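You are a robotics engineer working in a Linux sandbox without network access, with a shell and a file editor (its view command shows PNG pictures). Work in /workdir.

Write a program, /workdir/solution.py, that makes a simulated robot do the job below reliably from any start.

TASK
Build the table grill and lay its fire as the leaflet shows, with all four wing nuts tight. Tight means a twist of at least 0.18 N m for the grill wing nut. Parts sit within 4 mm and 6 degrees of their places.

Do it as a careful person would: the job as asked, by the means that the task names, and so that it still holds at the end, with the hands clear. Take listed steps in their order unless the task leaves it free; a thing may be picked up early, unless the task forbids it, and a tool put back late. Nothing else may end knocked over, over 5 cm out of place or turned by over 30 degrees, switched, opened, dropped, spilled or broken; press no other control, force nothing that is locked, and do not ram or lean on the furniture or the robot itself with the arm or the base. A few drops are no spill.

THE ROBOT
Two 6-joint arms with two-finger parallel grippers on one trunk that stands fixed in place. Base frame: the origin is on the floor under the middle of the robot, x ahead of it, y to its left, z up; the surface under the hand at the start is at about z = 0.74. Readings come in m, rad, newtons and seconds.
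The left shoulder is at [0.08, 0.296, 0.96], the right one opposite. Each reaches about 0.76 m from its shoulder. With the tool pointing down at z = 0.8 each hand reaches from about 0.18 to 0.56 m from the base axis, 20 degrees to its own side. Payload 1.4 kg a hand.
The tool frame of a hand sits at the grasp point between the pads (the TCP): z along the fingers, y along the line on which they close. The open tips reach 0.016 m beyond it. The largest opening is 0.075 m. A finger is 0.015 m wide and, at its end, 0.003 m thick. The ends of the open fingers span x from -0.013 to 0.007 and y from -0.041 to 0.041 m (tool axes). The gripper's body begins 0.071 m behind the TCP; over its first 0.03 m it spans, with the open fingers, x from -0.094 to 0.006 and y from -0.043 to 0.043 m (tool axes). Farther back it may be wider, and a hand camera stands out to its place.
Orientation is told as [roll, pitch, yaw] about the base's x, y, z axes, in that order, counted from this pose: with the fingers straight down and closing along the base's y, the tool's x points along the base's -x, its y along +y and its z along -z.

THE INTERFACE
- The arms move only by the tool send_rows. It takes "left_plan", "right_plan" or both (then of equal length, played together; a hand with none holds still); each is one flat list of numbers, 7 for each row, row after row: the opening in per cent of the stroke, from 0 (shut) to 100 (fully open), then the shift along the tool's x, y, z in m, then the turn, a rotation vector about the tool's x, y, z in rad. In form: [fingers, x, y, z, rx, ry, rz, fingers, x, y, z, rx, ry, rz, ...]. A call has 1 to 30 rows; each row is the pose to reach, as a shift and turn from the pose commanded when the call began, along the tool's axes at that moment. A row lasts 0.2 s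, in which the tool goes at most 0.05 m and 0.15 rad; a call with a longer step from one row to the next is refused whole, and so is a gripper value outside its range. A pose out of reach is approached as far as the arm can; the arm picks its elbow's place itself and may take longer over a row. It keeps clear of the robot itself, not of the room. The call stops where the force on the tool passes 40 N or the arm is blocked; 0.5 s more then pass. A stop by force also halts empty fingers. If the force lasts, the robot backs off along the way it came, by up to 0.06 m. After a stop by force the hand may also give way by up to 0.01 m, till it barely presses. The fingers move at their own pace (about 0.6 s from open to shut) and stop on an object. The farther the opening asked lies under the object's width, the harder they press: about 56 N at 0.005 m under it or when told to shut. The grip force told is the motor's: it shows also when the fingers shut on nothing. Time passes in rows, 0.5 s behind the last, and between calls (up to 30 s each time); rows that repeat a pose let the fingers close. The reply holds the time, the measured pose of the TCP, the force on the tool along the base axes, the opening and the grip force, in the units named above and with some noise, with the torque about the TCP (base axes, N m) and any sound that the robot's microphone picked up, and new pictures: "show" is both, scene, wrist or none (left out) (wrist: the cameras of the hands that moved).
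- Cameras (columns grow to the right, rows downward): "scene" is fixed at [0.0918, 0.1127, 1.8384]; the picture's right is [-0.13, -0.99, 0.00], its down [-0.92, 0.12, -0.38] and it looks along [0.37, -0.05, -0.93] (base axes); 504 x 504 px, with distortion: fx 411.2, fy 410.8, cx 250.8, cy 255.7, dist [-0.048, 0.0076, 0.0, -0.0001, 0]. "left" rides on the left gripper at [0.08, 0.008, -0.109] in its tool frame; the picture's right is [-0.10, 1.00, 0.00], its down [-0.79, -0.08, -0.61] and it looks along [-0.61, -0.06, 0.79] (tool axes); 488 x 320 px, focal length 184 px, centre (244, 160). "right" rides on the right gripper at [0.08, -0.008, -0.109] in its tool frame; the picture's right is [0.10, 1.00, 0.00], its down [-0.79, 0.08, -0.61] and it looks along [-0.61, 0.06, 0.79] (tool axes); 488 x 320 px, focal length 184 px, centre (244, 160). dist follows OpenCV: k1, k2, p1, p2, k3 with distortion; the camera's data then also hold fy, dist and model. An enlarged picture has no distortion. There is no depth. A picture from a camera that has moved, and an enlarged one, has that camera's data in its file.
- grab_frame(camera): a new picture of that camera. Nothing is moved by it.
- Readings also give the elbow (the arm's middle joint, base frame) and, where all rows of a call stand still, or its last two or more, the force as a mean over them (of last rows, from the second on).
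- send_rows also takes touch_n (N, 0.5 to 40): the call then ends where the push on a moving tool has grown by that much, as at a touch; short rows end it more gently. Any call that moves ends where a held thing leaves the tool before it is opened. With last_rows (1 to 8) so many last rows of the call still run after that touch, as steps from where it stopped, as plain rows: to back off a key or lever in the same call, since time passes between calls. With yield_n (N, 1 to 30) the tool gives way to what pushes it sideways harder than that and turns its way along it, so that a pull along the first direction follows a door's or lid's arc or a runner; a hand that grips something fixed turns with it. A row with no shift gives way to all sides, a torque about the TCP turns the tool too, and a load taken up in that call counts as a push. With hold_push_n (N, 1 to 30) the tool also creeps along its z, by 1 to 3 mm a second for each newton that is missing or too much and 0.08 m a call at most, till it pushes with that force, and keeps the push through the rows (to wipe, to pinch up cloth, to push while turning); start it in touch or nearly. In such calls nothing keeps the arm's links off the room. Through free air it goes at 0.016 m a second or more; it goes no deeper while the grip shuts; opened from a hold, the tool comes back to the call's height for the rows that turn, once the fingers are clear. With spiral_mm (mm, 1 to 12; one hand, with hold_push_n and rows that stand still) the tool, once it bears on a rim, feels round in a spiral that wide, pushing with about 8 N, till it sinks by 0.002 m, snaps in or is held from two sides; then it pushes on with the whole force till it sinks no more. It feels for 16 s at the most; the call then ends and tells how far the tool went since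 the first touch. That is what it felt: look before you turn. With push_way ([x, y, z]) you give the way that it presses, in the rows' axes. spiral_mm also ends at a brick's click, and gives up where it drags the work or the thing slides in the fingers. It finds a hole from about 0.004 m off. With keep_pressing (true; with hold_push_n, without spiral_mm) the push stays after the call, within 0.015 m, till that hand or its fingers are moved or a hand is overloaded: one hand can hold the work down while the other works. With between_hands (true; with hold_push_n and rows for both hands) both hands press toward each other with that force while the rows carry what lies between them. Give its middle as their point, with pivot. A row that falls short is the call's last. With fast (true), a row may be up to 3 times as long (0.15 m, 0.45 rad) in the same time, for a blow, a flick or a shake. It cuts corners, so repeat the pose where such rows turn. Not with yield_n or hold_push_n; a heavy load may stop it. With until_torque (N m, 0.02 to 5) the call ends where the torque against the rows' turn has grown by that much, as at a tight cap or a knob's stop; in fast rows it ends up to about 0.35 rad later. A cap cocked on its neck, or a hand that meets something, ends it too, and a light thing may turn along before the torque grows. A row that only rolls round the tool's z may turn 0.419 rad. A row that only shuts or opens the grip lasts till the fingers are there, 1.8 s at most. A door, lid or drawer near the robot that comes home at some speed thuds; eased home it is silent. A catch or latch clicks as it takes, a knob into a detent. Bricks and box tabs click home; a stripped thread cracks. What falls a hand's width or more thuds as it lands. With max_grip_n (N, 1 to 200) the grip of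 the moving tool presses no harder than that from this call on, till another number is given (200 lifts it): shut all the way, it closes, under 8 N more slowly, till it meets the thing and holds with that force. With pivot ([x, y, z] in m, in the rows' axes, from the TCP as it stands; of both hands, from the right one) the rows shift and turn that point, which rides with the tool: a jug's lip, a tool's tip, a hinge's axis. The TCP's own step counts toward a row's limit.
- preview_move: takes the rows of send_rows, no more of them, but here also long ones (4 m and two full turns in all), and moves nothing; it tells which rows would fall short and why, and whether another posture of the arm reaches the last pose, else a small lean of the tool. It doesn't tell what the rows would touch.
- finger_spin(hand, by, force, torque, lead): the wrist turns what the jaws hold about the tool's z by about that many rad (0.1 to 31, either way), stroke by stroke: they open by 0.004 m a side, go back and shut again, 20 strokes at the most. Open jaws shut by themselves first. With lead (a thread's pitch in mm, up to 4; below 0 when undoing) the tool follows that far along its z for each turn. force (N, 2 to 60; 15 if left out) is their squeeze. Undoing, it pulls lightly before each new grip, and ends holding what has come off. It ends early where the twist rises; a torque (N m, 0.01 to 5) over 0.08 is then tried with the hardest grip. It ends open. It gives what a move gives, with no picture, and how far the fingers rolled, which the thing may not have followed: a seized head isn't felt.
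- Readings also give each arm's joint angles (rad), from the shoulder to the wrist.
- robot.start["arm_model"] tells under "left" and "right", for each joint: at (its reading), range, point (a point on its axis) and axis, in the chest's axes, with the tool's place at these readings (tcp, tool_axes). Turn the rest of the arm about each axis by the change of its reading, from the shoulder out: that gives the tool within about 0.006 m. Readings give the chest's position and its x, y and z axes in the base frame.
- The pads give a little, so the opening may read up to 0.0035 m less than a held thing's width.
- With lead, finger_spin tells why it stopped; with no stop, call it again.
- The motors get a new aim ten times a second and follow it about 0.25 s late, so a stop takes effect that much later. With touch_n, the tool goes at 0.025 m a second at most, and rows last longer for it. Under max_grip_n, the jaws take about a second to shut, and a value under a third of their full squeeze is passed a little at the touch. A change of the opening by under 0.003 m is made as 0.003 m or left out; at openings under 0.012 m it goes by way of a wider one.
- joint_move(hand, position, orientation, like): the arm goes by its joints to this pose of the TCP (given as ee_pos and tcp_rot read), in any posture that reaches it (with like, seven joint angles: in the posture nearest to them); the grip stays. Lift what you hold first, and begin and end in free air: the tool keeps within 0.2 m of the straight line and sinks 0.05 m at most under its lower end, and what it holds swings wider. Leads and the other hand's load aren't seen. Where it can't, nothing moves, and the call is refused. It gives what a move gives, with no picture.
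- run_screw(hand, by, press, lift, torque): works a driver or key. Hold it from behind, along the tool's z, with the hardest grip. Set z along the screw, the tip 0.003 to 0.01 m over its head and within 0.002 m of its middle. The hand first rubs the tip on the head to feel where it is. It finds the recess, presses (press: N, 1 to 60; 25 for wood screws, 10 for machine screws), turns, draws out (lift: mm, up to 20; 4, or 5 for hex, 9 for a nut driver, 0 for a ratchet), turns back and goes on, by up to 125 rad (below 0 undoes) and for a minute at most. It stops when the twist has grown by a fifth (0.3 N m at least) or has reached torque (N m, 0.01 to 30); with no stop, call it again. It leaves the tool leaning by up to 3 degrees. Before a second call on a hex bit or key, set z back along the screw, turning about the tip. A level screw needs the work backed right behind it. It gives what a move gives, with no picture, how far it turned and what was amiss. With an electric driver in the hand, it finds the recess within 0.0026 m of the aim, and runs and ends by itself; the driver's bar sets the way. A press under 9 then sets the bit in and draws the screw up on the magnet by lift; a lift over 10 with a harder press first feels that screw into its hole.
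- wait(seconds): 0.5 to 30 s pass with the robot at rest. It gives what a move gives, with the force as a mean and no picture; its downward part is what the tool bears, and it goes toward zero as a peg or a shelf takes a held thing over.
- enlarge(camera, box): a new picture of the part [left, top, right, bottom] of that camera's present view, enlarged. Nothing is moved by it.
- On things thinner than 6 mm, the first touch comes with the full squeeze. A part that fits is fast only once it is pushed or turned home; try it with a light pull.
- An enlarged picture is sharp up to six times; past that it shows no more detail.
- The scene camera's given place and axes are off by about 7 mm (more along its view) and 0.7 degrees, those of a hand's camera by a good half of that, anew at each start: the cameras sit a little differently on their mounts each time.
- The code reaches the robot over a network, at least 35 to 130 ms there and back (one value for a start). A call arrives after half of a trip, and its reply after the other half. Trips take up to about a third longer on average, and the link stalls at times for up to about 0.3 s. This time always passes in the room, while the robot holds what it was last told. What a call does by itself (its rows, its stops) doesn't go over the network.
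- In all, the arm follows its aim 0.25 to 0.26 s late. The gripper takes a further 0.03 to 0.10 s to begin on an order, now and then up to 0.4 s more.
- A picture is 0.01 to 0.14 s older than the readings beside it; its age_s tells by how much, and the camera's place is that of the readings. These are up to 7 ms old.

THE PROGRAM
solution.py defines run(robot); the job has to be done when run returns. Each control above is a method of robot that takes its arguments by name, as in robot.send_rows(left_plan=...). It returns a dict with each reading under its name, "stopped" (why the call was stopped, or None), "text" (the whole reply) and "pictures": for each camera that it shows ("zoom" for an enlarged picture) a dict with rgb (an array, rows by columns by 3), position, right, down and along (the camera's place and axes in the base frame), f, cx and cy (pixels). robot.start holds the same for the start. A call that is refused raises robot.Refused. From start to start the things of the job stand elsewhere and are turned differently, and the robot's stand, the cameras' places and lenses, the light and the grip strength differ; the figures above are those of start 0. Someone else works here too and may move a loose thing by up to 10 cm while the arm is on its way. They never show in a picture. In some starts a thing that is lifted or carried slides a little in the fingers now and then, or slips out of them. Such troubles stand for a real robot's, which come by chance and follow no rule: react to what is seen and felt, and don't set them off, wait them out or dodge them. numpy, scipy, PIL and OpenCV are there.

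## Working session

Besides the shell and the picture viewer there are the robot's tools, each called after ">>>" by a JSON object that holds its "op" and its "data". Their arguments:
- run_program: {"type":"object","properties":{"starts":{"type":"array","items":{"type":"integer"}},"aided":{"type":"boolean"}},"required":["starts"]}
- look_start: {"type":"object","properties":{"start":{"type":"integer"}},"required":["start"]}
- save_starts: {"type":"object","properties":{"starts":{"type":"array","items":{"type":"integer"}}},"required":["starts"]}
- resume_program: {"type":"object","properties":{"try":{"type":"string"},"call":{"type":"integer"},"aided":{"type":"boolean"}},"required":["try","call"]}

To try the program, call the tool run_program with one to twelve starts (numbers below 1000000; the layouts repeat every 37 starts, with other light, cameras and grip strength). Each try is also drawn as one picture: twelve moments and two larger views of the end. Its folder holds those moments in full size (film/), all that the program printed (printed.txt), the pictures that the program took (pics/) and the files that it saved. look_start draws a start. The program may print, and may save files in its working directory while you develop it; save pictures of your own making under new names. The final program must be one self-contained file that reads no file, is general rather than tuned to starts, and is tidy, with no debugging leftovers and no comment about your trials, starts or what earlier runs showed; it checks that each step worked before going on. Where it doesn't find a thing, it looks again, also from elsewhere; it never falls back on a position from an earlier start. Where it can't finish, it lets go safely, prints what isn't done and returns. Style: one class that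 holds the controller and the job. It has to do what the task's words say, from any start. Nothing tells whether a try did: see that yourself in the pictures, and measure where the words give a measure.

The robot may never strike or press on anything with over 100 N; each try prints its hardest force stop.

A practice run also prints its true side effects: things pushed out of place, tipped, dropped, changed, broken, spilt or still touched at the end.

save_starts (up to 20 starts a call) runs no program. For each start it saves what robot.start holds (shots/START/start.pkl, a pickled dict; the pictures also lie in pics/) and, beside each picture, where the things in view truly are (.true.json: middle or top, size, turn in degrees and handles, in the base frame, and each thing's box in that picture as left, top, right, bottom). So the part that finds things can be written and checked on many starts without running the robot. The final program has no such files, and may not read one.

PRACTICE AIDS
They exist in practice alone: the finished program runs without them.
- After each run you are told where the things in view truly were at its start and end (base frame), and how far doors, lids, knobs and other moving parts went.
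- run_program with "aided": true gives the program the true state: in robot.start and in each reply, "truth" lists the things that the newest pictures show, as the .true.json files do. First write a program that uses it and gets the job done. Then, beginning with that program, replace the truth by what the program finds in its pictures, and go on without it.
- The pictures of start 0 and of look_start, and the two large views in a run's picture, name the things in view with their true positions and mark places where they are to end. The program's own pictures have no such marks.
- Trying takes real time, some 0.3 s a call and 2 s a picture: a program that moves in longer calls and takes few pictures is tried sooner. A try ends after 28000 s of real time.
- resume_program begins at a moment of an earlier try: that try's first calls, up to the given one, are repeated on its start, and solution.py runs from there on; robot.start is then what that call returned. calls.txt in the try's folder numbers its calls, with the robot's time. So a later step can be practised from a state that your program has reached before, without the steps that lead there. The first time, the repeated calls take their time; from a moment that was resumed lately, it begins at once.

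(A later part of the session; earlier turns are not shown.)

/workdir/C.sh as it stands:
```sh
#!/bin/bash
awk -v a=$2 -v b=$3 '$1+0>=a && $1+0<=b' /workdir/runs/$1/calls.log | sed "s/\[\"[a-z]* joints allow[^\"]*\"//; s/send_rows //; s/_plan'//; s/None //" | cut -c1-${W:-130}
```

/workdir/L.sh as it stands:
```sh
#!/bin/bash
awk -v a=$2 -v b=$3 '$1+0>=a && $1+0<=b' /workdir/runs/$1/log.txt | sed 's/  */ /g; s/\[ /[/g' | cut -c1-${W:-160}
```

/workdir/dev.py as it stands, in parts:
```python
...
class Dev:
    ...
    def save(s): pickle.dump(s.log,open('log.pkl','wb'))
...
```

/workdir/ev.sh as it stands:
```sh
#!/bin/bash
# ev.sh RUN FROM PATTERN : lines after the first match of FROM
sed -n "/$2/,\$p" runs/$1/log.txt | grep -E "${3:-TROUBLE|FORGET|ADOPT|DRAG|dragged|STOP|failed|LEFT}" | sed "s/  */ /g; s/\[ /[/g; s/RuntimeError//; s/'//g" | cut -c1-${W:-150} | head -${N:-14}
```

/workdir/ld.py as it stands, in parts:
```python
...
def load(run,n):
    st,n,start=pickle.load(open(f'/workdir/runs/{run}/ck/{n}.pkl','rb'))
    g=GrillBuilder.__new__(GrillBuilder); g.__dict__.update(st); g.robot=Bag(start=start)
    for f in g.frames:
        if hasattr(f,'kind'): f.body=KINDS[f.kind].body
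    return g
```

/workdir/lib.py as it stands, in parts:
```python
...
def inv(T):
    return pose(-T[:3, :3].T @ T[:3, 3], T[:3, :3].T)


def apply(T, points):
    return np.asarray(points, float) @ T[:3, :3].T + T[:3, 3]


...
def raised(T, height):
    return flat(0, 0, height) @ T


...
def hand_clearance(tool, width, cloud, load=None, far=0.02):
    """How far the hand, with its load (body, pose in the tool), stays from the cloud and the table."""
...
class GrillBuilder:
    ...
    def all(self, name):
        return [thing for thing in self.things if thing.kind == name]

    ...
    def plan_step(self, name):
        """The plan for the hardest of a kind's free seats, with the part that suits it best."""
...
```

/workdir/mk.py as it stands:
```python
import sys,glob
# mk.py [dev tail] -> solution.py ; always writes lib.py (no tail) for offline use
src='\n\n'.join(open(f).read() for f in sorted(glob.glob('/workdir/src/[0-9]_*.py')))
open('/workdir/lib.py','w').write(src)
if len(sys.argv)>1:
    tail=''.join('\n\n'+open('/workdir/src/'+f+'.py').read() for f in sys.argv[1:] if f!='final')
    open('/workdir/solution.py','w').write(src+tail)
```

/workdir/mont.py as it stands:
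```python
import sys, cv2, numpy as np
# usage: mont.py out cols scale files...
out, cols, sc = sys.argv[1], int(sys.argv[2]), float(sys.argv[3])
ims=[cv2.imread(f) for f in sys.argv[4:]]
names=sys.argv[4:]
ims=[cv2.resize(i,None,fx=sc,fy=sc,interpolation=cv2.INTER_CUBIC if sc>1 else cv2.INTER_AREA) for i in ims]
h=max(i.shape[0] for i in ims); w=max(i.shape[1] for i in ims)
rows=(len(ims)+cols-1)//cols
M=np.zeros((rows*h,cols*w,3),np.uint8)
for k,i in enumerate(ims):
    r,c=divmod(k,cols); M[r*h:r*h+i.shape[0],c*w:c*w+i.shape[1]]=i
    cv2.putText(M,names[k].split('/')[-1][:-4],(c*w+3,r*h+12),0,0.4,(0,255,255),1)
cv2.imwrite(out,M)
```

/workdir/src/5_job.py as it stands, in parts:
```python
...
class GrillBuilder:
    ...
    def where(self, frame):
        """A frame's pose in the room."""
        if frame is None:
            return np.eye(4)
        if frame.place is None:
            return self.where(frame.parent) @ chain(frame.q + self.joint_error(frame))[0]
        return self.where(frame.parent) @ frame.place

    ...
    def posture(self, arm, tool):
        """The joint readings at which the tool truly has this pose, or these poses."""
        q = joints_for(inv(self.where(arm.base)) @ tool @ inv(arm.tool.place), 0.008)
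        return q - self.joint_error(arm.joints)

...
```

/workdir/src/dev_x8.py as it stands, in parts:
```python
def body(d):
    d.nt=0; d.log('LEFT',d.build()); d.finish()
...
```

```bash
cd /workdir && cat src/4_arm.py; cat ld.py; ls runs/052_start6/o | awk -F. '$1>1540 && $1<1700' | tr '\n' ' '
```

```text
# ---------------------------------------------------------------- arm and hand

# Joint angles count from the posture with the upper arm upright and the fingers down.
AXES = np.eye(3)[[2, 1, 1, 1, 0, 2]]
LINKS = np.array([(20, 0, 41), (0, 0, 264), (245, 0, 60), (0, 0, -74), (0, 0, 0), (-44, 0, -166.3)]) * MM
LIMITS = np.array([(-2.58, -1.53, -1.05, -3.1, -1.53, -2.06), (2.58, 2.06, 1.48, -0.035, 1.53, 2.06)])
REACH = 0.5111  # from the shoulder to the wrist, with the elbow at its limit
DOWN = pose(turn=(0, PI, 0))
FRICTION = np.array([5, 14, 10, 9, 11, 7.5]) * MM  # rad by which a moving joint trails its aim
LANDING = 0.0025  # rad by which that varies
STIFFNESS = np.array([80, 80, 80, 10, 10, 10])  # N m for each rad
# What the joint readings miss (rad): offset, sag for each N m, a slowly changing rest, and rattle.
JOINT_ERRORS = np.array([[30] * 6, [5, 5, 5, 20, 20, 20], [4.5] * 6, [0.8] * 6]) * MM
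STROKE = 0.075
HOVER = 0.045
LEANS = np.arange(-3, 4) * 0.09
PRESS = 12  # N on a part's top to draw it along
PAD = np.array([1.2, 0, 11]) * MM  # the point between the pads that grips, in the tool's frame
JAWS = PAD + np.array([(0, 20, 0), (0, -20, 0), (0, 0, -20)]) * MM

# Sections of a finger: z, back and front x, inner and outer distance from the pad's face.
SECTIONS = [[(x, y, z) for x in (back, 7) for y in (inner, outer)] for z, back, inner, outer in (
    (16, -4, 0, 2.8), (-10.8, -25.7, 0, 7.7), (-45, -56.6, 3, 21), (-71, -94, 3, 28))]
FINGER = [np.vstack(SECTIONS[:2]), np.vstack(SECTIONS[1:])]
FINGER_ENDS = prism([(x, y) for x in (-4, 7) for y in (-2.8, 2.8)], 16, 16) * MM
FINGERS = [shape([solid * (1, side, 1) for solid in FINGER], spacing=3) for side in (1, -1)]
PALM = shape([block((-94, 8), 44, (-135, -71)), block((-85, -3), 40, (-210, -135)),
              block((8, 104), 24, (-135, -94))], spacing=20)
HOUSING = shape([block((-94, 8), 44, (-135, -71))], spacing=20)
LIMB = shape([block((-50, 310), 42, 50)], spacing=50)


def finger_tip(side):
    """The end of a finger, of which only the outline is looked for."""
    body = shape([np.vstack(SECTIONS[i:i + 2]) * (1, side, 1) for i in (0, 1)], spacing=1)
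    height = body.points[:, 2]
    keep = (height > -0.036) & ((abs(body.tangent[:, 2]) > 0.3) | (height > 0.0155))
    for field in ("points", "tangent", "first", "second", "soft", "span"):
        setattr(body, field, getattr(body, field)[keep])
    body.soft[:] = True
    return body


FINGER_TIPS = [finger_tip(1), finger_tip(-1)]


def finger_places(width):
    return [flat(0, side * width / 2, 0) for side in (1, -1)]


def chain(q):
    """The tool's pose and the joints' points and axes, from the arm's foot."""
    T, points, axes = np.eye(4), [], []
    for angle, axis, link in zip(q, AXES, LINKS):
        points.append(T[:3, 3])
        axes.append(T[:3, :3] @ axis)
        T = T @ pose(turn=axis * angle) @ pose(link)
    return T @ DOWN, np.array(points), np.array(axes)


def joints_for(T, slack=0.0):
    """Joint angles for one or many tool poses given from the arm's foot; not numbers beyond the reach and slack."""
    R = T[..., :3, :3] @ DOWN[:3, :3]
    x, y, z = np.moveaxis(T[..., :3, 3] - R @ LINKS[5], -1, 0)
    swing = np.arctan2(y, x)
    cos, sin = np.cos(swing)[..., None], np.sin(swing)[..., None]
    ahead, aside = cos * R[..., 0, :] + sin * R[..., 1, :], cos * R[..., 1, :] - sin * R[..., 0, :]
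    pitch = np.arctan2(ahead[..., 2], R[..., 2, 2])
    out = np.hypot(x, y) - LINKS[0, 0] - LINKS[3, 2] * np.sin(pitch)
    up = z - LINKS[0, 2] - LINKS[3, 2] * np.cos(pitch)
    upper, fore = norm(LINKS[1:3])
    with np.errstate(invalid="ignore"):
        reach = np.hypot(out, up)
        reach = np.where((REACH < reach) & (reach < REACH + slack), REACH, reach)
        bend = np.arccos((reach ** 2 - upper ** 2 - fore ** 2) / (2 * upper * fore))
    shoulder = np.arctan2(out, up) - np.arctan2(fore * np.sin(bend), upper + fore * np.cos(bend))
    elbow = bend - np.arctan2(LINKS[2, 0], LINKS[2, 2])
    return np.stack([swing, shoulder, elbow, pitch - shoulder - elbow, -np.arcsin(aside[..., 2].clip(-1, 1)),
                     np.arctan2(aside[..., 0], aside[..., 1])], -1)


def leeway(q):
    """How far one or many postures are from the nearest joint limit."""
    return np.nan_to_num(np.minimum(q - LIMITS[0], LIMITS[1] - q).min(-1), nan=-1)


def bearing(q, force):
    """By how much the joints are aimed beyond a posture for the fingers to exert a force."""
    tool, points, axes = chain(q)
    return np.cross(axes, apply(tool, PAD) - points) @ force / STIFFNESS


def error_weights(q):
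    """How much each of the joint errors counts in a posture; sag goes by the torque of the arm's weight."""
    tool, points, axes = chain(q)
    masses = [(1.2, points[1:3].mean(0)), (1.0, points[2:4].mean(0)), (0.4, points[4]), (0.35, points[5]),
              (0.7, apply(tool, (-0.03, 0, -0.09)))]
    weights = np.ones((4, 6))
    for j in range(6):
        moment = sum(mass * (centre - points[j]) for mass, centre in masses[max(j - 1, 0):])
        weights[1, j] = 9.8 * np.cross(UP, moment) @ axes[j]
    return weights


def tool_pose(position, yaw=0.0, tilt=0.0):
    """A tool pointing down, turned by the yaw, with the fingers tilted away from its camera's side."""
    return flat(*position, yaw) @ pose(turn=(0, -tilt, 0)) @ DOWN


@cache
def grips_of(name):
    """All tool poses that take and that then hold a kind of part (in its frame), with the widths and the costs."""
    this, grips = KINDS[name], []
    for grip in this.grips + this.aslant:
        *point, angle, width, cost = grip
        for side, tilt in product((PI / 2, -PI / 2), np.radians(np.arange(-60, 61, 7.5))):
            hold = tool_pose(np.array(point) * MM, angle + side, tilt)
            for lean in LEANS if grip in this.aslant else [0]:
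                grips.append((hold @ pose(turn=(lean, 0, 0)) @ pose(-PAD), hold @ pose(-PAD), width * MM,
                              cost + this.toll * abs(lean)))
    return [np.array(column) for column in zip(*grips)]


def pressing(point, way, lean, roll):
    """The tool's pose with the shut fingers' ends on a point, leaning so that they point a way over the table."""
    turn = pose(turn=lean * np.array([np.sin(way), -np.cos(way), 0])) @ tool_pose((0, 0, 0), way + roll)
    ends = apply(turn, FINGER_ENDS)
    return pose(point - ends[ends[:, 2] < ends[:, 2].min() + 0.0005].mean(0)) @ turn


def between(start, end, shares):
    """Poses on the straight way from one pose to another."""
    turn = rotvec(inv(start) @ end)
    return np.array([pose(start[:3, 3] + share * (end - start)[:3, 3], (start @ pose(turn=share * turn))[:3, :3])
                     for share in shares])


def row_lengths(postures, shift, turn):
    """How many rows of this shift and turn each step of a path takes."""
    tools = [chain(q)[0] for q in postures]
    steps = np.array([unstep(inv(a) @ b) for a, b in zip(tools, tools[1:])])
    return np.maximum(norm(steps[:, :3]) / shift, norm(steps[:, 3:]) / turn)


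def resampled(postures, lengths, marks):
    """The postures at these marks along a path whose steps have the given lengths."""
    return np.array([np.interp(marks, np.r_[0, np.cumsum(lengths)], joint) for joint in np.transpose(postures)]).T


def fine(postures, size=0.08):
    """The same path in steps of at most this many rad."""
    lengths = abs(np.diff(postures, axis=0)).max(1) / size + 1e-9
    marks = np.r_[0, np.cumsum(lengths)]
    return resampled(postures, lengths, np.union1d(marks, np.arange(0, marks[-1])))


def paced(postures, speed):
    """A posture for each row along a path, with a soft start and a soft end."""
    postures = fine(postures)
    lengths = row_lengths(postures, 0.04 * speed, 0.125 * speed) + 1e-9
    count = int(lengths.sum() + 2.5) if lengths.sum() > 0.33 else 1
    rows = np.arange(count)
    shares = np.cumsum(np.minimum(1, np.minimum((rows + 1) / 2, (count - rows) / 3)))
    return resampled(postures, lengths, shares / shares[-1] * lengths.sum())


def hand_clearance(tool, width, cloud, load=None, far=0.02):
    """How far the hand, with its load (body, pose in the tool), stays from the cloud and the table."""
    points = apply(inv(tool), cloud)
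    points = points[norm(points) < 0.25]
    folded = np.c_[points[:, 0], abs(points[:, 1]) - width / 2, points[:, 2]]
    corners = [*(np.vstack(FINGERS[i].solids) + (0, side * width / 2, 0) for i, side in enumerate((1, -1))),
               *PALM.solids]
    room = min(clearance(FINGERS[0], folded, far), clearance(PALM, points, far + 0.004) - 0.004)
    if load:
        room = min(room, clearance(load[0], apply(inv(load[1]), points), far))
        corners.append(apply(load[1], load[0].box))
    return min(room, apply(tool, np.vstack(corners))[:, 2].min() - TABLE)
import sys,pickle; sys.path.insert(0,'/workdir')
import importlib, numpy as np, subprocess
subprocess.run(['python3','/workdir/mk.py'],capture_output=True)
import lib
from lib import *
np.set_printoptions(precision=1,suppress=True,linewidth=200)
def load(run,n):
    st,n,start=pickle.load(open(f'/workdir/runs/{run}/ck/{n}.pkl','rb'))
    g=GrillBuilder.__new__(GrillBuilder); g.__dict__.update(st); g.robot=Bag(start=start)
    for f in g.frames:
        if hasattr(f,'kind'): f.body=KINDS[f.kind].body
    return g
1541.jpg 1546.jpg 1551.jpg 1556.jpg 1564.jpg 1572.jpg 1577.jpg 1582.jpg 1587.jpg 1592.jpg 1597.jpg 1604.jpg 1612.jpg 1617.jpg 1624.jpg 1632.jpg 1637.jpg 1642.jpg 1647.jpg 1652.jpg 1657.jpg 1662.jpg 1667.jpg 1672.jpg 1678.jpg 1686.jpg 1691.jpg 1696.jpg 
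```

```bash
cd /workdir && cat > t35.py <<'E'
from ld import *
g=load('052_start6',1519)
p=g.plan_step('log'); print(p.cost,p.release,p.seat[:3,3])
goal=g.goal('log',p.seat); tool=goal@p.hold
print((inv(g.where(g.plate))@tool).round(3)*1000)
for h in (0,0.009):
  for t in g.things:
    if t.parent is g.plate:
        c=hand_clearance(raised(tool,h),0.0495,apply(g.where(t),t.body.cloud))
        if c<0.019: print(h,t.name,round(c*1000,1),t.place[:3,3]*1000)
print(np.degrees(g.posture(p.arm,tool)))
E
python3 t35.py; python3 mont.py v/b.jpg 2 0.7 runs/052_start6/o/1551.jpg runs/052_start6/o/1592.jpg; sed -n '/^1519/,/^1592/p' runs/052_start6/calls.log | cut -c1-170 | tail -14
```

```text
0.6033867364422413 0.063 [0. 0. 0.]
[[  992.     4.   126.    -2.]
 [    5. -1000.    -5.    -1.]
 [  126.     6.  -992.    60.]
 [    0.     0.     0.  1000.]]
0 bowl 12 11.3 [-0.4 -0.8 26.7]
0 grate 14 7.4 [ 0.5 -1.  29.6]
0 leg 20 15.9 [-100.2  -54.8    6.6]
0 leg 22 15.6 [-100.4   55.3    6. ]
0 nut 29 6.7 [-100.   -54.    85.3]
0 nut 30 10.1 [-99.9  56.4  84.9]
0.009 bowl 12 14.4 [-0.4 -0.8 26.7]
0.009 grate 14 11.0 [ 0.5 -1.  29.6]
0.009 nut 29 14.2 [-100.   -54.    85.3]
0.009 nut 30 17.6 [-99.9  56.4  84.9]
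[-20.2  56.1 -24.5 -32.5  -7.1 107.4]
2534 2486.7 send_rows {'left_plan': 3} None [5.5, -1.0, -2.6] [-0.03, -0.03, 0.05] 0.0023 56.5 ["left joints allow a turn about the tool's z of: [0.524, -0.349]", 'stops 
2538 2489.1 send_rows {'left_plan': 1} None [6.9, -0.9, -2.0] [0.06, -0.08, 0.02] 0.0023 57.2 ["left joints allow a turn about the tool's z of: [0.349, -0.349]", 'stops s
2539 2489.9 joint_move {'hand': 'left'} None [5.0, -0.6, -1.3] [0.06, -0.06, 0.0] 0.0023 57.3 ['stops so far: 1, the hardest at 59 N']
2540 2490.7 send_rows {'left_plan': 1} None [-3.0, -0.3, -0.6] [0.06, 0.01, 0.04] 0.0023 57.3 ["left joints allow a turn about the tool's z of: [0.524, -0.349]", 'stops s
2541 2491.5 send_rows {'left_plan': 1} None [-5.3, 0.0, -1.0] [0.05, -0.06, 0.0] 0.0023 57.0 ["left joints allow a turn about the tool's z of: [0.349, -0.349]", 'stops so
2545 2493.8 send_rows {'left_plan': 1} None [-0.7, -1.1, -0.6] [0.1, 0.05, -0.03] 0.0023 57.1 ["left joints allow a turn about the tool's z of: [0.349, -0.349]", 'stops s
2546 2494.7 send_rows {'left_plan': 1} None [2.5, -0.7, -1.0] [0.02, -0.03, 0.02] 0.0023 57.0 ["left joints allow a turn about the tool's z of: [0.349, -0.349]", 'stops s
2547 2495.6 send_rows {'left_plan': 1} None [13.5, 0.1, -0.4] [0.1, 0.15, 0.03] 0.0023 56.6 ["left joints allow a turn about the tool's z of: [0.349, -0.349]", 'stops so 
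2548 2497.2 send_rows {'left_plan': 5} None [-12.6, 0.3, -1.7] [-0.08, -0.01, 0.03] 0.0023 56.9 ["left joints allow a turn about the tool's z of: [0.524, -0.349]", 'stops
2552 2500.3 send_rows {'left_plan': 5} None [-9.3, 0.7, -1.1] [0.0, -0.04, 0.09] 0.0023 56.9 ["left joints allow a turn about the tool's z of: [0.349, -0.349]", 'stops so
2556 2502.6 send_rows {'left_plan': 1} None [3.0, -1.0, -0.5] [-0.03, -0.04, 0.06] 0.0023 57.7 ["left joints allow a turn about the tool's z of: [0.349, -0.349]", 'stops 
2557 2503.6 send_rows {'left_plan': 1} None [4.2, -0.1, 0.4] [0.06, 0.02, -0.01] 0.0234 0.0 ["left joints allow a turn about the tool's z of: [0.349, -0.349]", 'stops so 
2558 2505.2 send_rows {'left_plan': 5} None [-7.6, 0.2, -1.2] [0.02, -0.04, 0.01] 0.0234 0.1 ["left joints allow a turn about the tool's z of: [0.175, -0.349]", 'stops so
2561 2511.3 send_rows {'left_plan': 22} None [-0.5, 3.6, -1.0] [-0.01, -0.04, 0.05] 0.0234 0.1 ["left joints allow a turn about the tool's z of: [0.0, -4.189]", 'stops so
```

View /workdir/v/b.jpg

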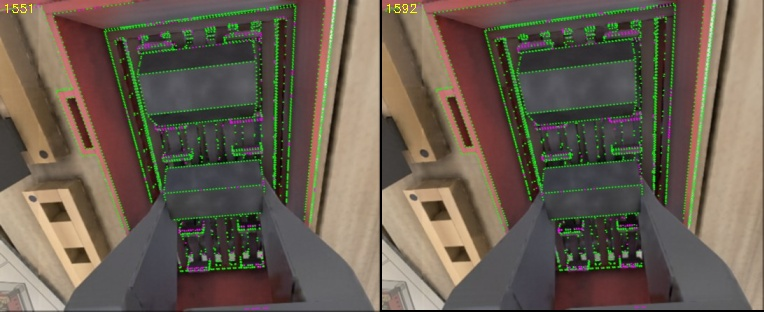

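```bash
cd /workdir && sed -n '/^2199 .*recovered/,/DONE lighter/p' runs/052_start6/log.txt | grep -vE "   see|anchor" | sed "s/  */ /g; s/\[ /[/g" | cut -c1-150 | head -50; ./C.sh 052_start6 1533 1582 | cut -c1-120
```

```text
2199 2136s == CHECKPOINT recovered real 2601 cpu 185
2199 2136s PLAN log 26 left cost 1.5 seat [0. 0.] pad [0. 0. 15.] tilt 15 yaws -150 -90 70 63 lean 0.00 from [361. -1.9]
2210 2146s held [-0.8 0.4 -0.5 -5.2 -14.5 -3.2] w49.5
2226 2156s lower [0. 0. 1.] -> [0.9 0. 1.3 4.6 -1.8 6.6] F4 
2233 2160s sitting [('log', 0.72, True)]
2233 2160s RESULT [-0.8 -0. 1.6 1.8 8.9 7.3] 
2233 2160s == CHECKPOINT piece log real 2632 cpu 187
2233 2160s DRAG log 27 right [660.2 -342.6] by [-150. 0. 0.] z [38.8 -2.7 -92.1] x [-7. -99.8 -0. ]
2240 2175s forced [-0. -0. -0.] z 785.8 off [-0.2 -1.5 5.2] F [-10.5, -1.2, 1.7] w 0.0 20.9
2241 2176s forced [-0. -0. -4.8] z 783.9 off [0.1 1.1 3.4] F [-10.5, -0.8, 7.0] w 0.0 21.9
2242 2178s forced [-0. -0. -12.] z 780.3 off [-1.2 -1.2 -0.3] F [3.8, -0.1, 16.4] w 0.0 21.7
2243 2182s STOP stopped in row 20 (right hand): the force on the tool passed its limit at 59 N (the readings are from after the stop); the commanded p
2243 2182s forced [-3. 0. -12.] z 761.1 off [13.1 0.4 -19.5] F [4.6, 0.4, -1.2] w 0.0 0.0
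2245 2186s forced [-5.4 0. -12. ] z 757.4 off [-30.4 2.1 -23.2] F [7.8, 0.5, 4.8] w 0.0 0.1
2248 2188s FORGET log 27 [485.3 -341.3 740. ]
2248 2188s scan [485.3 -341.3]
2254 2196s ADOPT log [550.2 -313.4 740. ] up 1.0
2254 2196s dragged [array([-110. , 29.2])] -1
2254 2196s == CHECKPOINT piece log real 2658 cpu 189
2254 2196s PLAN log 34 right cost 0.1 seat table pad [0. 0. 15.] tilt 8 yaws 10 60 70 70 lean 0.00 from [550.2 -313.4]
2269 2214s held [2.1 -0.1 -0.4 11.1 3.5 15.3] w49.5
2269 2214s RELAY to [340. 20.] 60
2276 2225s == CHECKPOINT piece log real 2683 cpu 191
2276 2225s PLAN log 34 left cost 0.1 seat [-52. 0.] pad [0. 0. 15.] tilt 8 yaws -120 -90 70 63 lean 0.00 from [339.8 19.1]
2288 2245s held [0.5 0.3 -1.3 -5.8 0.7 -4.4] w49.5
2300 2253s lower [0. 0. 1.] -> [-1.7 1.9 1.7 7.9 10.9 1. ] F2 
2305 2256s lower [-0. -0. -2.] -> [-1.6 1.6 1.5 4.4 7.3 3.1] F-1 
2310 2258s lower [-0. -0. -7.] -> [-1.4 1.6 1.5 5.2 5.7 0.7] F4 
2315 2262s sitting [('log', 0.79, False)]
2319 2266s sitting [('log', 0.74, True)]
2319 2266s RESULT [1.2 3.7 2.7 14.9 -13.7 -10.8] 
2319 2266s == CHECKPOINT piece log real 2738 cpu 195
2319 2266s == CHECKPOINT DONE log real 2738 cpu 195
2319 2266s PLAN lighter 32 left cost 1.6 seat [26. 0.] pad [0. 0. 24.] tilt 0 yaws -83 90 38 26 lean 0.00 from [319. -19.9]
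2331 2280s held [-1.1 -0. -0.2 13.8 -7.8 0.1] w17.2
2351 2298s lower [0. 0. 11.] -> [-0.9 1.4 6.3 6.5 2.7 0.5] F1 
2356 2301s lower [-0. -0. -2.] -> [-0.5 0.9 0.7 1.8 0. -0.3] F4 
2361 2305s sitting [('lighter', 0.87, True)]
2361 2305s RESULT [2.3 -1.4 0.7 3.6 -0.3 2.8] 
2361 2305s == CHECKPOINT piece lighter real 2789 cpu 199
2361 2305s PLAN lighter 33 right cost 0.0 seat table pad [0. 0. 24.] tilt -0 yaws -98 135 38 38 lean 0.00 from [511.8 -372.4]
2372 2326s held [0.1 0.1 -0.7 -6.8 6.4 -0.5] w16.8
2372 2326s RELAY to [340. -60.] -135
2380 2342s == CHECKPOINT piece lighter real 2815 cpu 202
2380 2342s PLAN lighter 33 left cost 0.5 seat [-26. 0.] pad [0. 0. 24.] tilt 8 yaws -120 -90 38 38 lean 0.00 from [341.1 -59.4]
2391 2361s held [-1.5 -0.1 -2.4 7.1 3.8 -1.2] w16.8
2413 2373s lower [0. 0. 11.] -> [-0.8 0.7 8.2 5.7 1.8 -0.6] F1 
2418 2376s lower [-0. -0. -2.] -> [-1.2 -0.8 -0.3 -4.2 6.9 -1. ] F4 
2423 2380s sitting [('lighter', 0.85, True)]
2423 2380s RESULT [1.6 -2.1 0.6 -2.2 -0. 2.4] 
1533 1771.2 {'left: 18} [2.1, -1.0, 2.2] [0.06, 0.07, -0.01] 0.0495 22.1 ]
1534 1772.1 joint_move {'hand': 'left'} [1.0, -1.5, 0.8] [0.1, 0.04, -0.04] 0.0495 22.5 []
1537 1774.0 {'left: 3} [-6.5, 1.6, 1.0] [0.05, 0.03, 0.11] 0.0495 21.9 ]
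1542 1775.7 {'left: 1} [-0.4, 0.6, -1.1] [0.04, 0.01, -0.01] 0.0495 21.8 ]
1547 1778.2 {'left: 5} [1.9, -1.7, 5.0] [0.3, 0.17, 0.08] 0.0495 22.0 ]
1552 1780.3 {'left: 3} [-5.1, 1.3, -0.5] [-0.06, -0.02, 0.05] 0.0495 22.5 ]
1557 1782.0 {'left: 1} [6.6, -2.6, -2.5] [0.0, -0.05, 0.0] 0.0495 22.0 ]
1558 1782.9 joint_move {'hand': 'left'} [3.6, -1.8, -1.4] [-0.01, 0.01, 0.0] 0.0495 22.0 []
1559 1783.7 {'left: 1} [-6.7, 2.3, -1.2] [-0.08, -0.11, -0.03] 0.0495 22.2 ]
1560 1784.5 {'left: 1} [3.1, -1.8, -2.9] [0.0, 0.0, -0.06] 0.0495 22.1 ]
1565 1786.3 {'left: 1} [-6.6, 1.5, -0.6] [0.05, -0.03, 0.0] 0.0495 22.2 ]
1566 1787.2 {'left: 1} [6.4, -1.9, -4.0] [-0.07, 0.0, -0.02] 0.0495 22.3 ]
1567 1788.1 {'left: 1} [1.3, 0.1, -0.5] [0.08, 0.03, -0.04] 0.0495 22.7 ]
1568 1789.7 {'left: 5} [-4.6, 1.1, 4.5] [0.37, 0.18, -0.03] 0.0495 21.5 ]
1573 1791.9 {'left: 3} [-9.1, 3.1, -2.9] [0.05, -0.16, 0.1] 0.0495 22.6 ]
1578 1794.7 {'left: 6} [4.6, -0.8, 4.3] [0.41, 0.22, -0.06] 0.0495 22.5 ]
```

```bash
cd /workdir && ./L.sh 052_start6 1535 1582 | cut -c1-130; ls runs/052_start6/film runs/052_start6/pics | head -20;  ls runs/052_start6/pics | wc -l
```

```text
1536 1772s see log 26 0.56 120 [0.1 0.1 0.2 -2.5 -0.8 1.2] m0.6
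1536 1772s see plate 10 0.68 1684 [-1.7 1.4 -0.2 -0.4 -3.7 3. ] m1.6
1536 1772s see grate 14 0.57 585 [-0.2 0.1 0.5 -0.9 -0.4 -0.3] m1.1
1541 1774s see log 26 0.60 120 [0.2 -0.1 0.3 -2. -0.1 0.9] m0.5
1541 1774s see plate 10 0.66 1715 [-0.3 0.3 -0.5 -0.7 -0.5 -0.5] m1.1
1541 1774s see grate 14 0.54 643 [0. 0. 0.1 -0.1 0.4 -0.8] m0.5
1542 1776s see nudge [-3.7 1.8 -1.2] -> [1. -0.1 -0.5] [-0.6 0.5 -1.9 -17.9 0.1 0.8]
1546 1776s see log 26 0.67 120 [0.2 -0.1 0.4 -1.6 -0.8 0.6] m0.6
1546 1776s see plate 10 0.66 1700 [0.3 0.6 0.5 1.1 -1.4 0.1] m0.9
1546 1776s see grate 14 0.53 631 [-0. 0.1 0.2 -0.2 0.4 -0.7] m0.6
1551 1778s see log 26 0.74 121 [0.1 -0.1 0.3 -1.2 -0.6 0.6] m0.5
1551 1778s see plate 10 0.67 1694 [0.4 -0.5 -0.7 -1.1 1.3 -2.1] m1.2
1551 1778s see grate 14 0.62 626 [0.6 0.1 -0.1 0.3 1. -0.9] m1.8
1551 1778s lower [0. 0. 1.] -> [-0.8 0. 8. -1.9 -4.1 1.6] F5 
1556 1780s see log 26 0.71 121 [0.1 -0. 0.2 -1.4 0.2 0.7] m0.3
1556 1780s see plate 10 0.66 1712 [-0.3 0.4 0.3 0.1 -0.6 1.1] m0.6
1556 1780s see grate 14 0.54 647 [0. 0.1 0.2 0.4 0.2 0. ] m0.4
1557 1782s see nudge [-2.5 0.8 -4.4] -> [2.7 -1.4 -0.2] [-0.6 -6.2 -2.4 -14.5 -0.6 1.8]
1559 1784s see nudge [2.9 -1.3 0.1] -> [-1.3 -0.8 -1.2] [-2.1 2.9 -2.3 16.9 -0.1 1.1]
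1560 1784s see nudge [-1.3 -0.8 -1.2] -> [-0. 1.6 -0.8] [1.3 -2.7 0.8 0.5 10.8 3.9]
1564 1784s see log 26 0.69 121 [0. -0. 0.1 -1.3 -0.4 0.6] m0.3
1564 1784s see plate 10 0.65 1696 [0.6 0.5 0.7 1.8 -0.8 -0.9] m0.8
1564 1784s see grate 14 0.54 633 [-0. 0.1 0.1 0.1 0.3 -0.7] m0.6
1565 1786s see nudge [-0.4 2.1 -1.7] -> [0.3 -1.3 -1.4] [-1.9 3.3 -3.4 -6.5 -10.7 -5.4]
1566 1787s see nudge [0.3 -1.3 -1.4] -> [-1.7 2.3 -1. ] [0.5 -4.1 1.5 13.8 13.3 0.4]
1567 1788s see nudge [-1.7 2.3 -1. ] -> [0.4 0.2 0.3] [1.5 -0.5 -0.3 -9.8 -11.4 -0.5]
1572 1790s see log 26 0.73 122 [0.1 -0.1 0.2 -0.8 0.6 0.4] m0.3
1572 1790s see plate 10 0.66 1688 [0.3 -0.6 -0.7 -1.8 -0.7 -0.6] m0.8
1572 1790s see grate 14 0.62 621 [0.6 0.1 -0.1 0.4 0.4 -0.5] m1.7
1572 1790s lower [0.5 -0. 1. ] -> [2.7 -0.3 8.9 -3. -16.2 3.4] F4 
1577 1792s see log 26 0.67 121 [0. -0. 0.1 -0.1 -0.4 -0.1] m0.2
1577 1792s see plate 10 0.67 1710 [-0.3 0.3 0.4 -0.1 -1.1 0.1] m0.9
1577 1792s see grate 14 0.54 631 [-0. 0. 0.1 -0.3 0.4 -0.4] m0.4
1582 1795s see log 26 0.72 122 [0.1 -0.1 0.1 -1.1 0.4 0.6] m0.2
1582 1795s see plate 10 0.65 1699 [1.3 -0.5 -0.5 0.1 0.1 -1.8] m1.6
1582 1795s see grate 14 0.63 618 [0.5 -0. -0. 0.1 0.2 -0. ] m1.3
1582 1795s lower [-1.2 0.3 1. ] -> [1. -0.5 8.6 -2.4 -8.1 3.8] F4 
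runs/052_start6/film:
00_0s.png
01_62s.png
02_112s.png
03_246s.png
04_385s.png
05_592s.png
06_828s.png
07_1022s.png
08_1259s.png
09_1722s.png
10_2117s.png
11_2511s.png

runs/052_start6/pics:
000_left.json
000_left.png
000_right.json
000_right.png
000_scene.json
2396
```

```bash
cd /workdir && for f in $(ls -d runs/0[3-5]*/log.txt); do awk -v f=$f '/PLAN/{p=0} /PLAN log.*seat \[0\. 0\.\]/{p=1;n=0; match($0,/tilt [-0-9]+ yaws [-0-9]+ [-0-9]+/); t=substr($0,RSTART,RLENGTH)} p&&/  lower/{n++; if(n==1) print f,t,$0}' $f; done | sed "s/  */ /g; s/\[ /[/g; s/runs.//; s/.log.txt//" | cut -c1-130 | head -40; cat > t35.py <<'E'
from ld import *
g=load('052_start6',1519)
p=g.plan_step('log')
goal=g.goal('log',p.seat); tool=raised(goal@p.hold,0.009)
for n in g.all('nut'):
    T=inv(tool)@g.where(n); print((g.where(n)-tool)[:3,3]*1000, apply(T,np.array([[.017,0,.018],[-.017,0,.018]])).ravel()*1000)
E
python3 t35.py
```

```text
039_start7 tilt 0 yaws -99 -70 2079 2216s lower [0. 0. 1.] -> [-0.2 0.3 2.3 3.9 -7.1 1.7] F1 E[-0.1 0.1 1.4 0.1]t1
052_start10 tilt 22 yaws 79 90 1719 1778s lower [0. 0. 1.] -> [1.8 -1.2 1.7 -6.6 -1.4 -3.1] F0 
052_start18 tilt 0 yaws -150 -87 1315 1386s lower [0. 0. 1.] -> [0. -0.5 2.9 -1.3 -1.8 -3.6] F2 
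052_start23 tilt 0 yaws 90 91 1840 1826s lower [0. 0. 1.] -> [1.6 0.5 1.6 5.8 -6.8 -0.6] F0 
052_start6 tilt -7 yaws -0 90 1551 1778s lower [0. 0. 1.] -> [-0.8 0. 8. -1.9 -4.1 1.6] F5 
052_start6 tilt -7 yaws -150 90 1896 1978s lower [0. 0. 1.] -> [0.3 0.2 8.4 4.7 -3.8 -0.7] F4 
052_start6 tilt 15 yaws -150 -90 2226 2156s lower [0. 0. 1.] -> [0.9 0. 1.3 4.6 -1.8 6.6] F4 
[  56.5 -102.8   16.3] [122.  -62.7 -19.1  91.2 -48.9 -23. ]
[-53.4  97.9  15.6] [-99.2  68.9 -46.4 -87.2  37.2 -45. ]
[57.  98.  15.6] [-90.4 -74.3 -45.7 -94.8 -40.5 -46. ]
[ -53.7 -101.9   15.4] [ 90.2  62.4 -22.  119.9  46.4 -18.3]
```

```bash
cd /workdir && python3 - <<'E'
from PIL import Image
import glob
ims=[Image.open(f).convert('RGB') for f in ['runs/052_start6/film/10_2117s.png','runs/052_start6/film/00_0s.png']]
print([i.size for i in ims])
W=ims[0].size[0]
a=ims[0].crop((int(W*.25),int(W*.25),int(W*.65),int(W*.65))).resize((600,600),Image.LANCZOS)
b=ims[1].crop((int(W*.02),int(W*.28),int(W*.42),int(W*.68))).resize((600,600),Image.LANCZOS)
o=Image.new('RGB',(1200,600)); o.paste(a,(0,0)); o.paste(b,(600,0)); o=o.point(lambda v:255*(v/255)**.6); o.save('v/b.jpg')
E
ls v | head -50
```

```text
[(640, 400), (640, 400)]
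a.jpg
a.png
b.jpg
b.png
c.png
d0.png
d1.png
d11.png
d3.png
d4.png
d5.png
d6.png
d8.png
d9.png
lay.png
m.png
o1.txt
```

View /workdir/v/b.jpg

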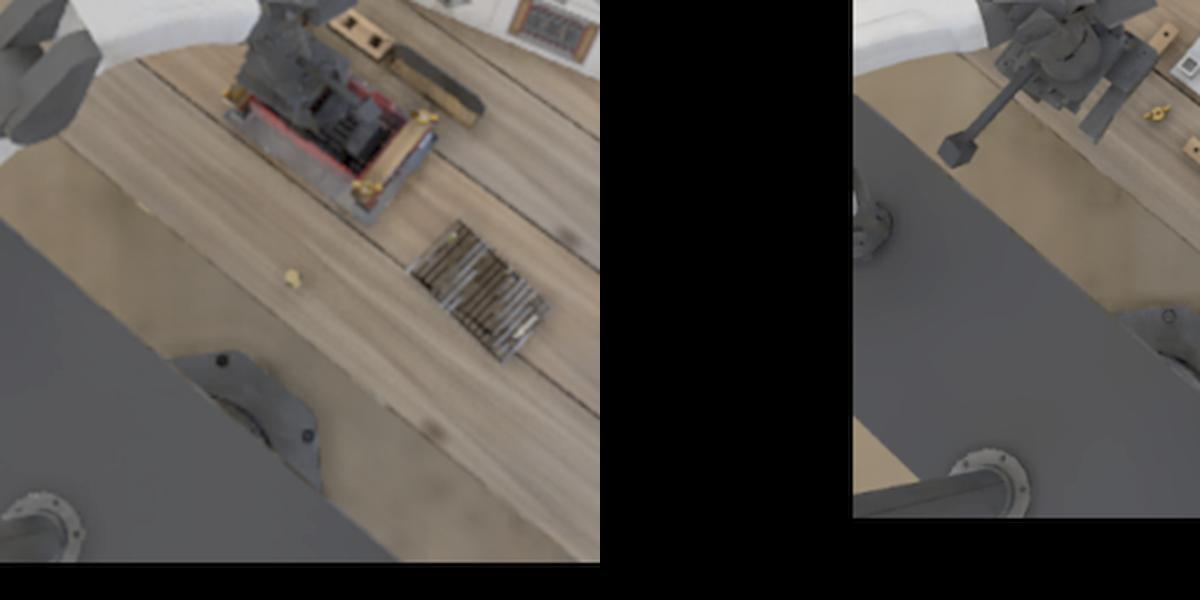

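```bash
cd /workdir && N=16 ./ev.sh 052_start17 "DONE nut" "TROUBLE|FORGET|ADOPT|DRAG|dragged|STOP|forced|scan|see grate"; echo; N=40 W=130 ./ev.sh 052_start5 prepared "TROUBLE|FORGET|ADOPT|DRAG|dragged|STOP|PLAN|see pan"
```

```text
1340 1453s DRAG grate 14 right [799.7 -164.9] by [-138.6 -57.4 0. ] z [77.1 14.1 -62.2] x [-18. 98.4 0. ]
1345 1465s see grate 14 0.72 648 [0.8 0.8 -0.8 4.2 9.5 12.4] m1.4
1348 1467s see grate 14 0.68 591 [0.1 0. 0. -0.1 -0.3 0.8] m0.2
1349 1469s forced [-0. -0. -0.] z 757.0 off [-0.2 0.6 2.9] F [-4.9, 0.2, 2.8] w 0.0 46.3
1350 1470s forced [-0. -0. -4.8] z 752.3 off [-1.8 0. -1.9] F [-12.1, -0.5, 8.5] w 0.0 46.1
1351 1471s forced [-0. -0. -12.] z 747.5 off [-3.9 -0.9 -6.7] F [-4.9, 0.9, 12.0] w 0.0 45.5
1352 1477s forced [-2.8 -1.1 -12. ] z 741.9 off [-9.2 3.2 -12.2] F [7.1, 3.1, 4.6] w 0.0 45.7
1356 1480s see grate 14 0.16 554 [-2.5 14.1 11.6 23.2 -1.6 -174.3] m2.8
1356 1480s FORGET grate 14 [655. -224.8 740. ]
1356 1480s scan [655. -224.8]
1362 1484s ADOPT grate [795.9 -166.3 739.5] up 1.0
1362 1484s see grate 34 0.78 313 [0. 0.6 -1. -2.3 -0.7 -1.9] m0.4
1362 1484s dragged [array([-3.2, -1.1])] -0
1362 1484s DRAG grate 34 right [796.6 -166. ] by [-138.6 -57.4 0. ] z [77.1 14. -62.2] x [-17.9 98.4 0. ]
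1366 1490s see grate 34 0.74 687 [2.7 -0.4 -0.5 0. 1.9 -0.6] m0.8
1370 1493s see grate 34 0.70 586 [-0.6 -0.4 -0.4 -0.3 -0.7 0.7] m0.6

116 122s PLAN pan 30 left cost 0.0 seat [0. 0.] pad [0. 39.2 12. ] tilt 0 yaws 89 -89 22 22 lean 0.00 from [255.2 328.3]
121 132s see pan 30 0.13 476 [0.8 0.1 -0.4 0.1 -0.9 1.8] m0.5
121 132s FORGET pan 30 [255.2 328.3 740. ]
121 132s TROUBLE pan (the pan is not where it was) [shift_on, mount, take, take, approach]
129 141s ADOPT pan [291.9 404.6 756.3] up -1.0
129 141s see pan 34 0.93 129 [0. -0. -0.4 -0.6 0.4 0.1] m0.2
129 141s FORGET pan 34 [291.8 404.6 756. ]
129 141s TROUBLE pan (no grip brings the pan to its place) [shift_on, give_up_on]
137 148s ADOPT pan [291.4 403. 755.7] up -1.0
137 148s see pan 35 0.92 151 [0. 0. 0.3 0.6 -0.4 -0. ] m0.2
137 148s FORGET pan 35 [291.5 403. 756. ]
137 148s TROUBLE pan (no grip brings the pan to its place) [shift_on, give_up_on]
145 154s ADOPT pan [291.5 402.3 755.7] up -1.0
145 154s see pan 36 0.94 148 [-0. 0. 0.2 -0.2 -0.1 0.1] m0.3
145 154s FORGET pan 36 [291.5 402.3 756. ]
145 154s TROUBLE pan (no grip brings the pan to its place) [shift_on, give_up_on]
153 161s ADOPT pan [291.6 402.3 755.5] up -1.0
153 161s see pan 37 0.93 156 [-0. -0. 0.3 -0.2 -0.2 0.1] m0.3
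153 161s FORGET pan 37 [291.6 402.3 756. ]
153 161s TROUBLE pan (no grip brings the pan to its place) [shift_on, give_up_on]
161 167s ADOPT pan [291.5 402.3 756. ] up -1.0
161 167s see pan 38 0.94 152 [0. -0. 0. 0. -0.1 0. ] m0.0
161 167s FORGET pan 38 [291.5 402.3 756. ]
161 167s TROUBLE pan (no grip brings the pan to its place) [shift_on, give_up_on]
217 222s ADOPT pan [326.5 368.8 756.3] up -1.0
217 222s see pan 39 0.56 154 [-0.2 0.1 0. -0. 0.2 0.9] m0.1
217 222s DRAG pan 39 left [326.4 368.7] by [-21.2 -21.2 0. ] z [0. -0. -100.] x [0. 100. -0.]
220 227s see pan 39 0.33 360 [-0.4 -1.5 -1.2 2.4 0. -0.3] m1.1
220 227s FORGET pan 39 [326.4 368.7 756. ]
220 227s TROUBLE pan (the pan is not where it was) [shift_on, drag, drag, approach]
228 232s ADOPT pan [291.5 429.8 755.9] up -1.0
228 232s see pan 40 0.94 160 [0. -0. 0.1 0.1 -0.1 0.1] m0.1
228 232s FORGET pan 40 [291.6 402.8 756. ]
228 232s TROUBLE pan (no grip brings the pan to its place) [shift_on, give_up_on]
```

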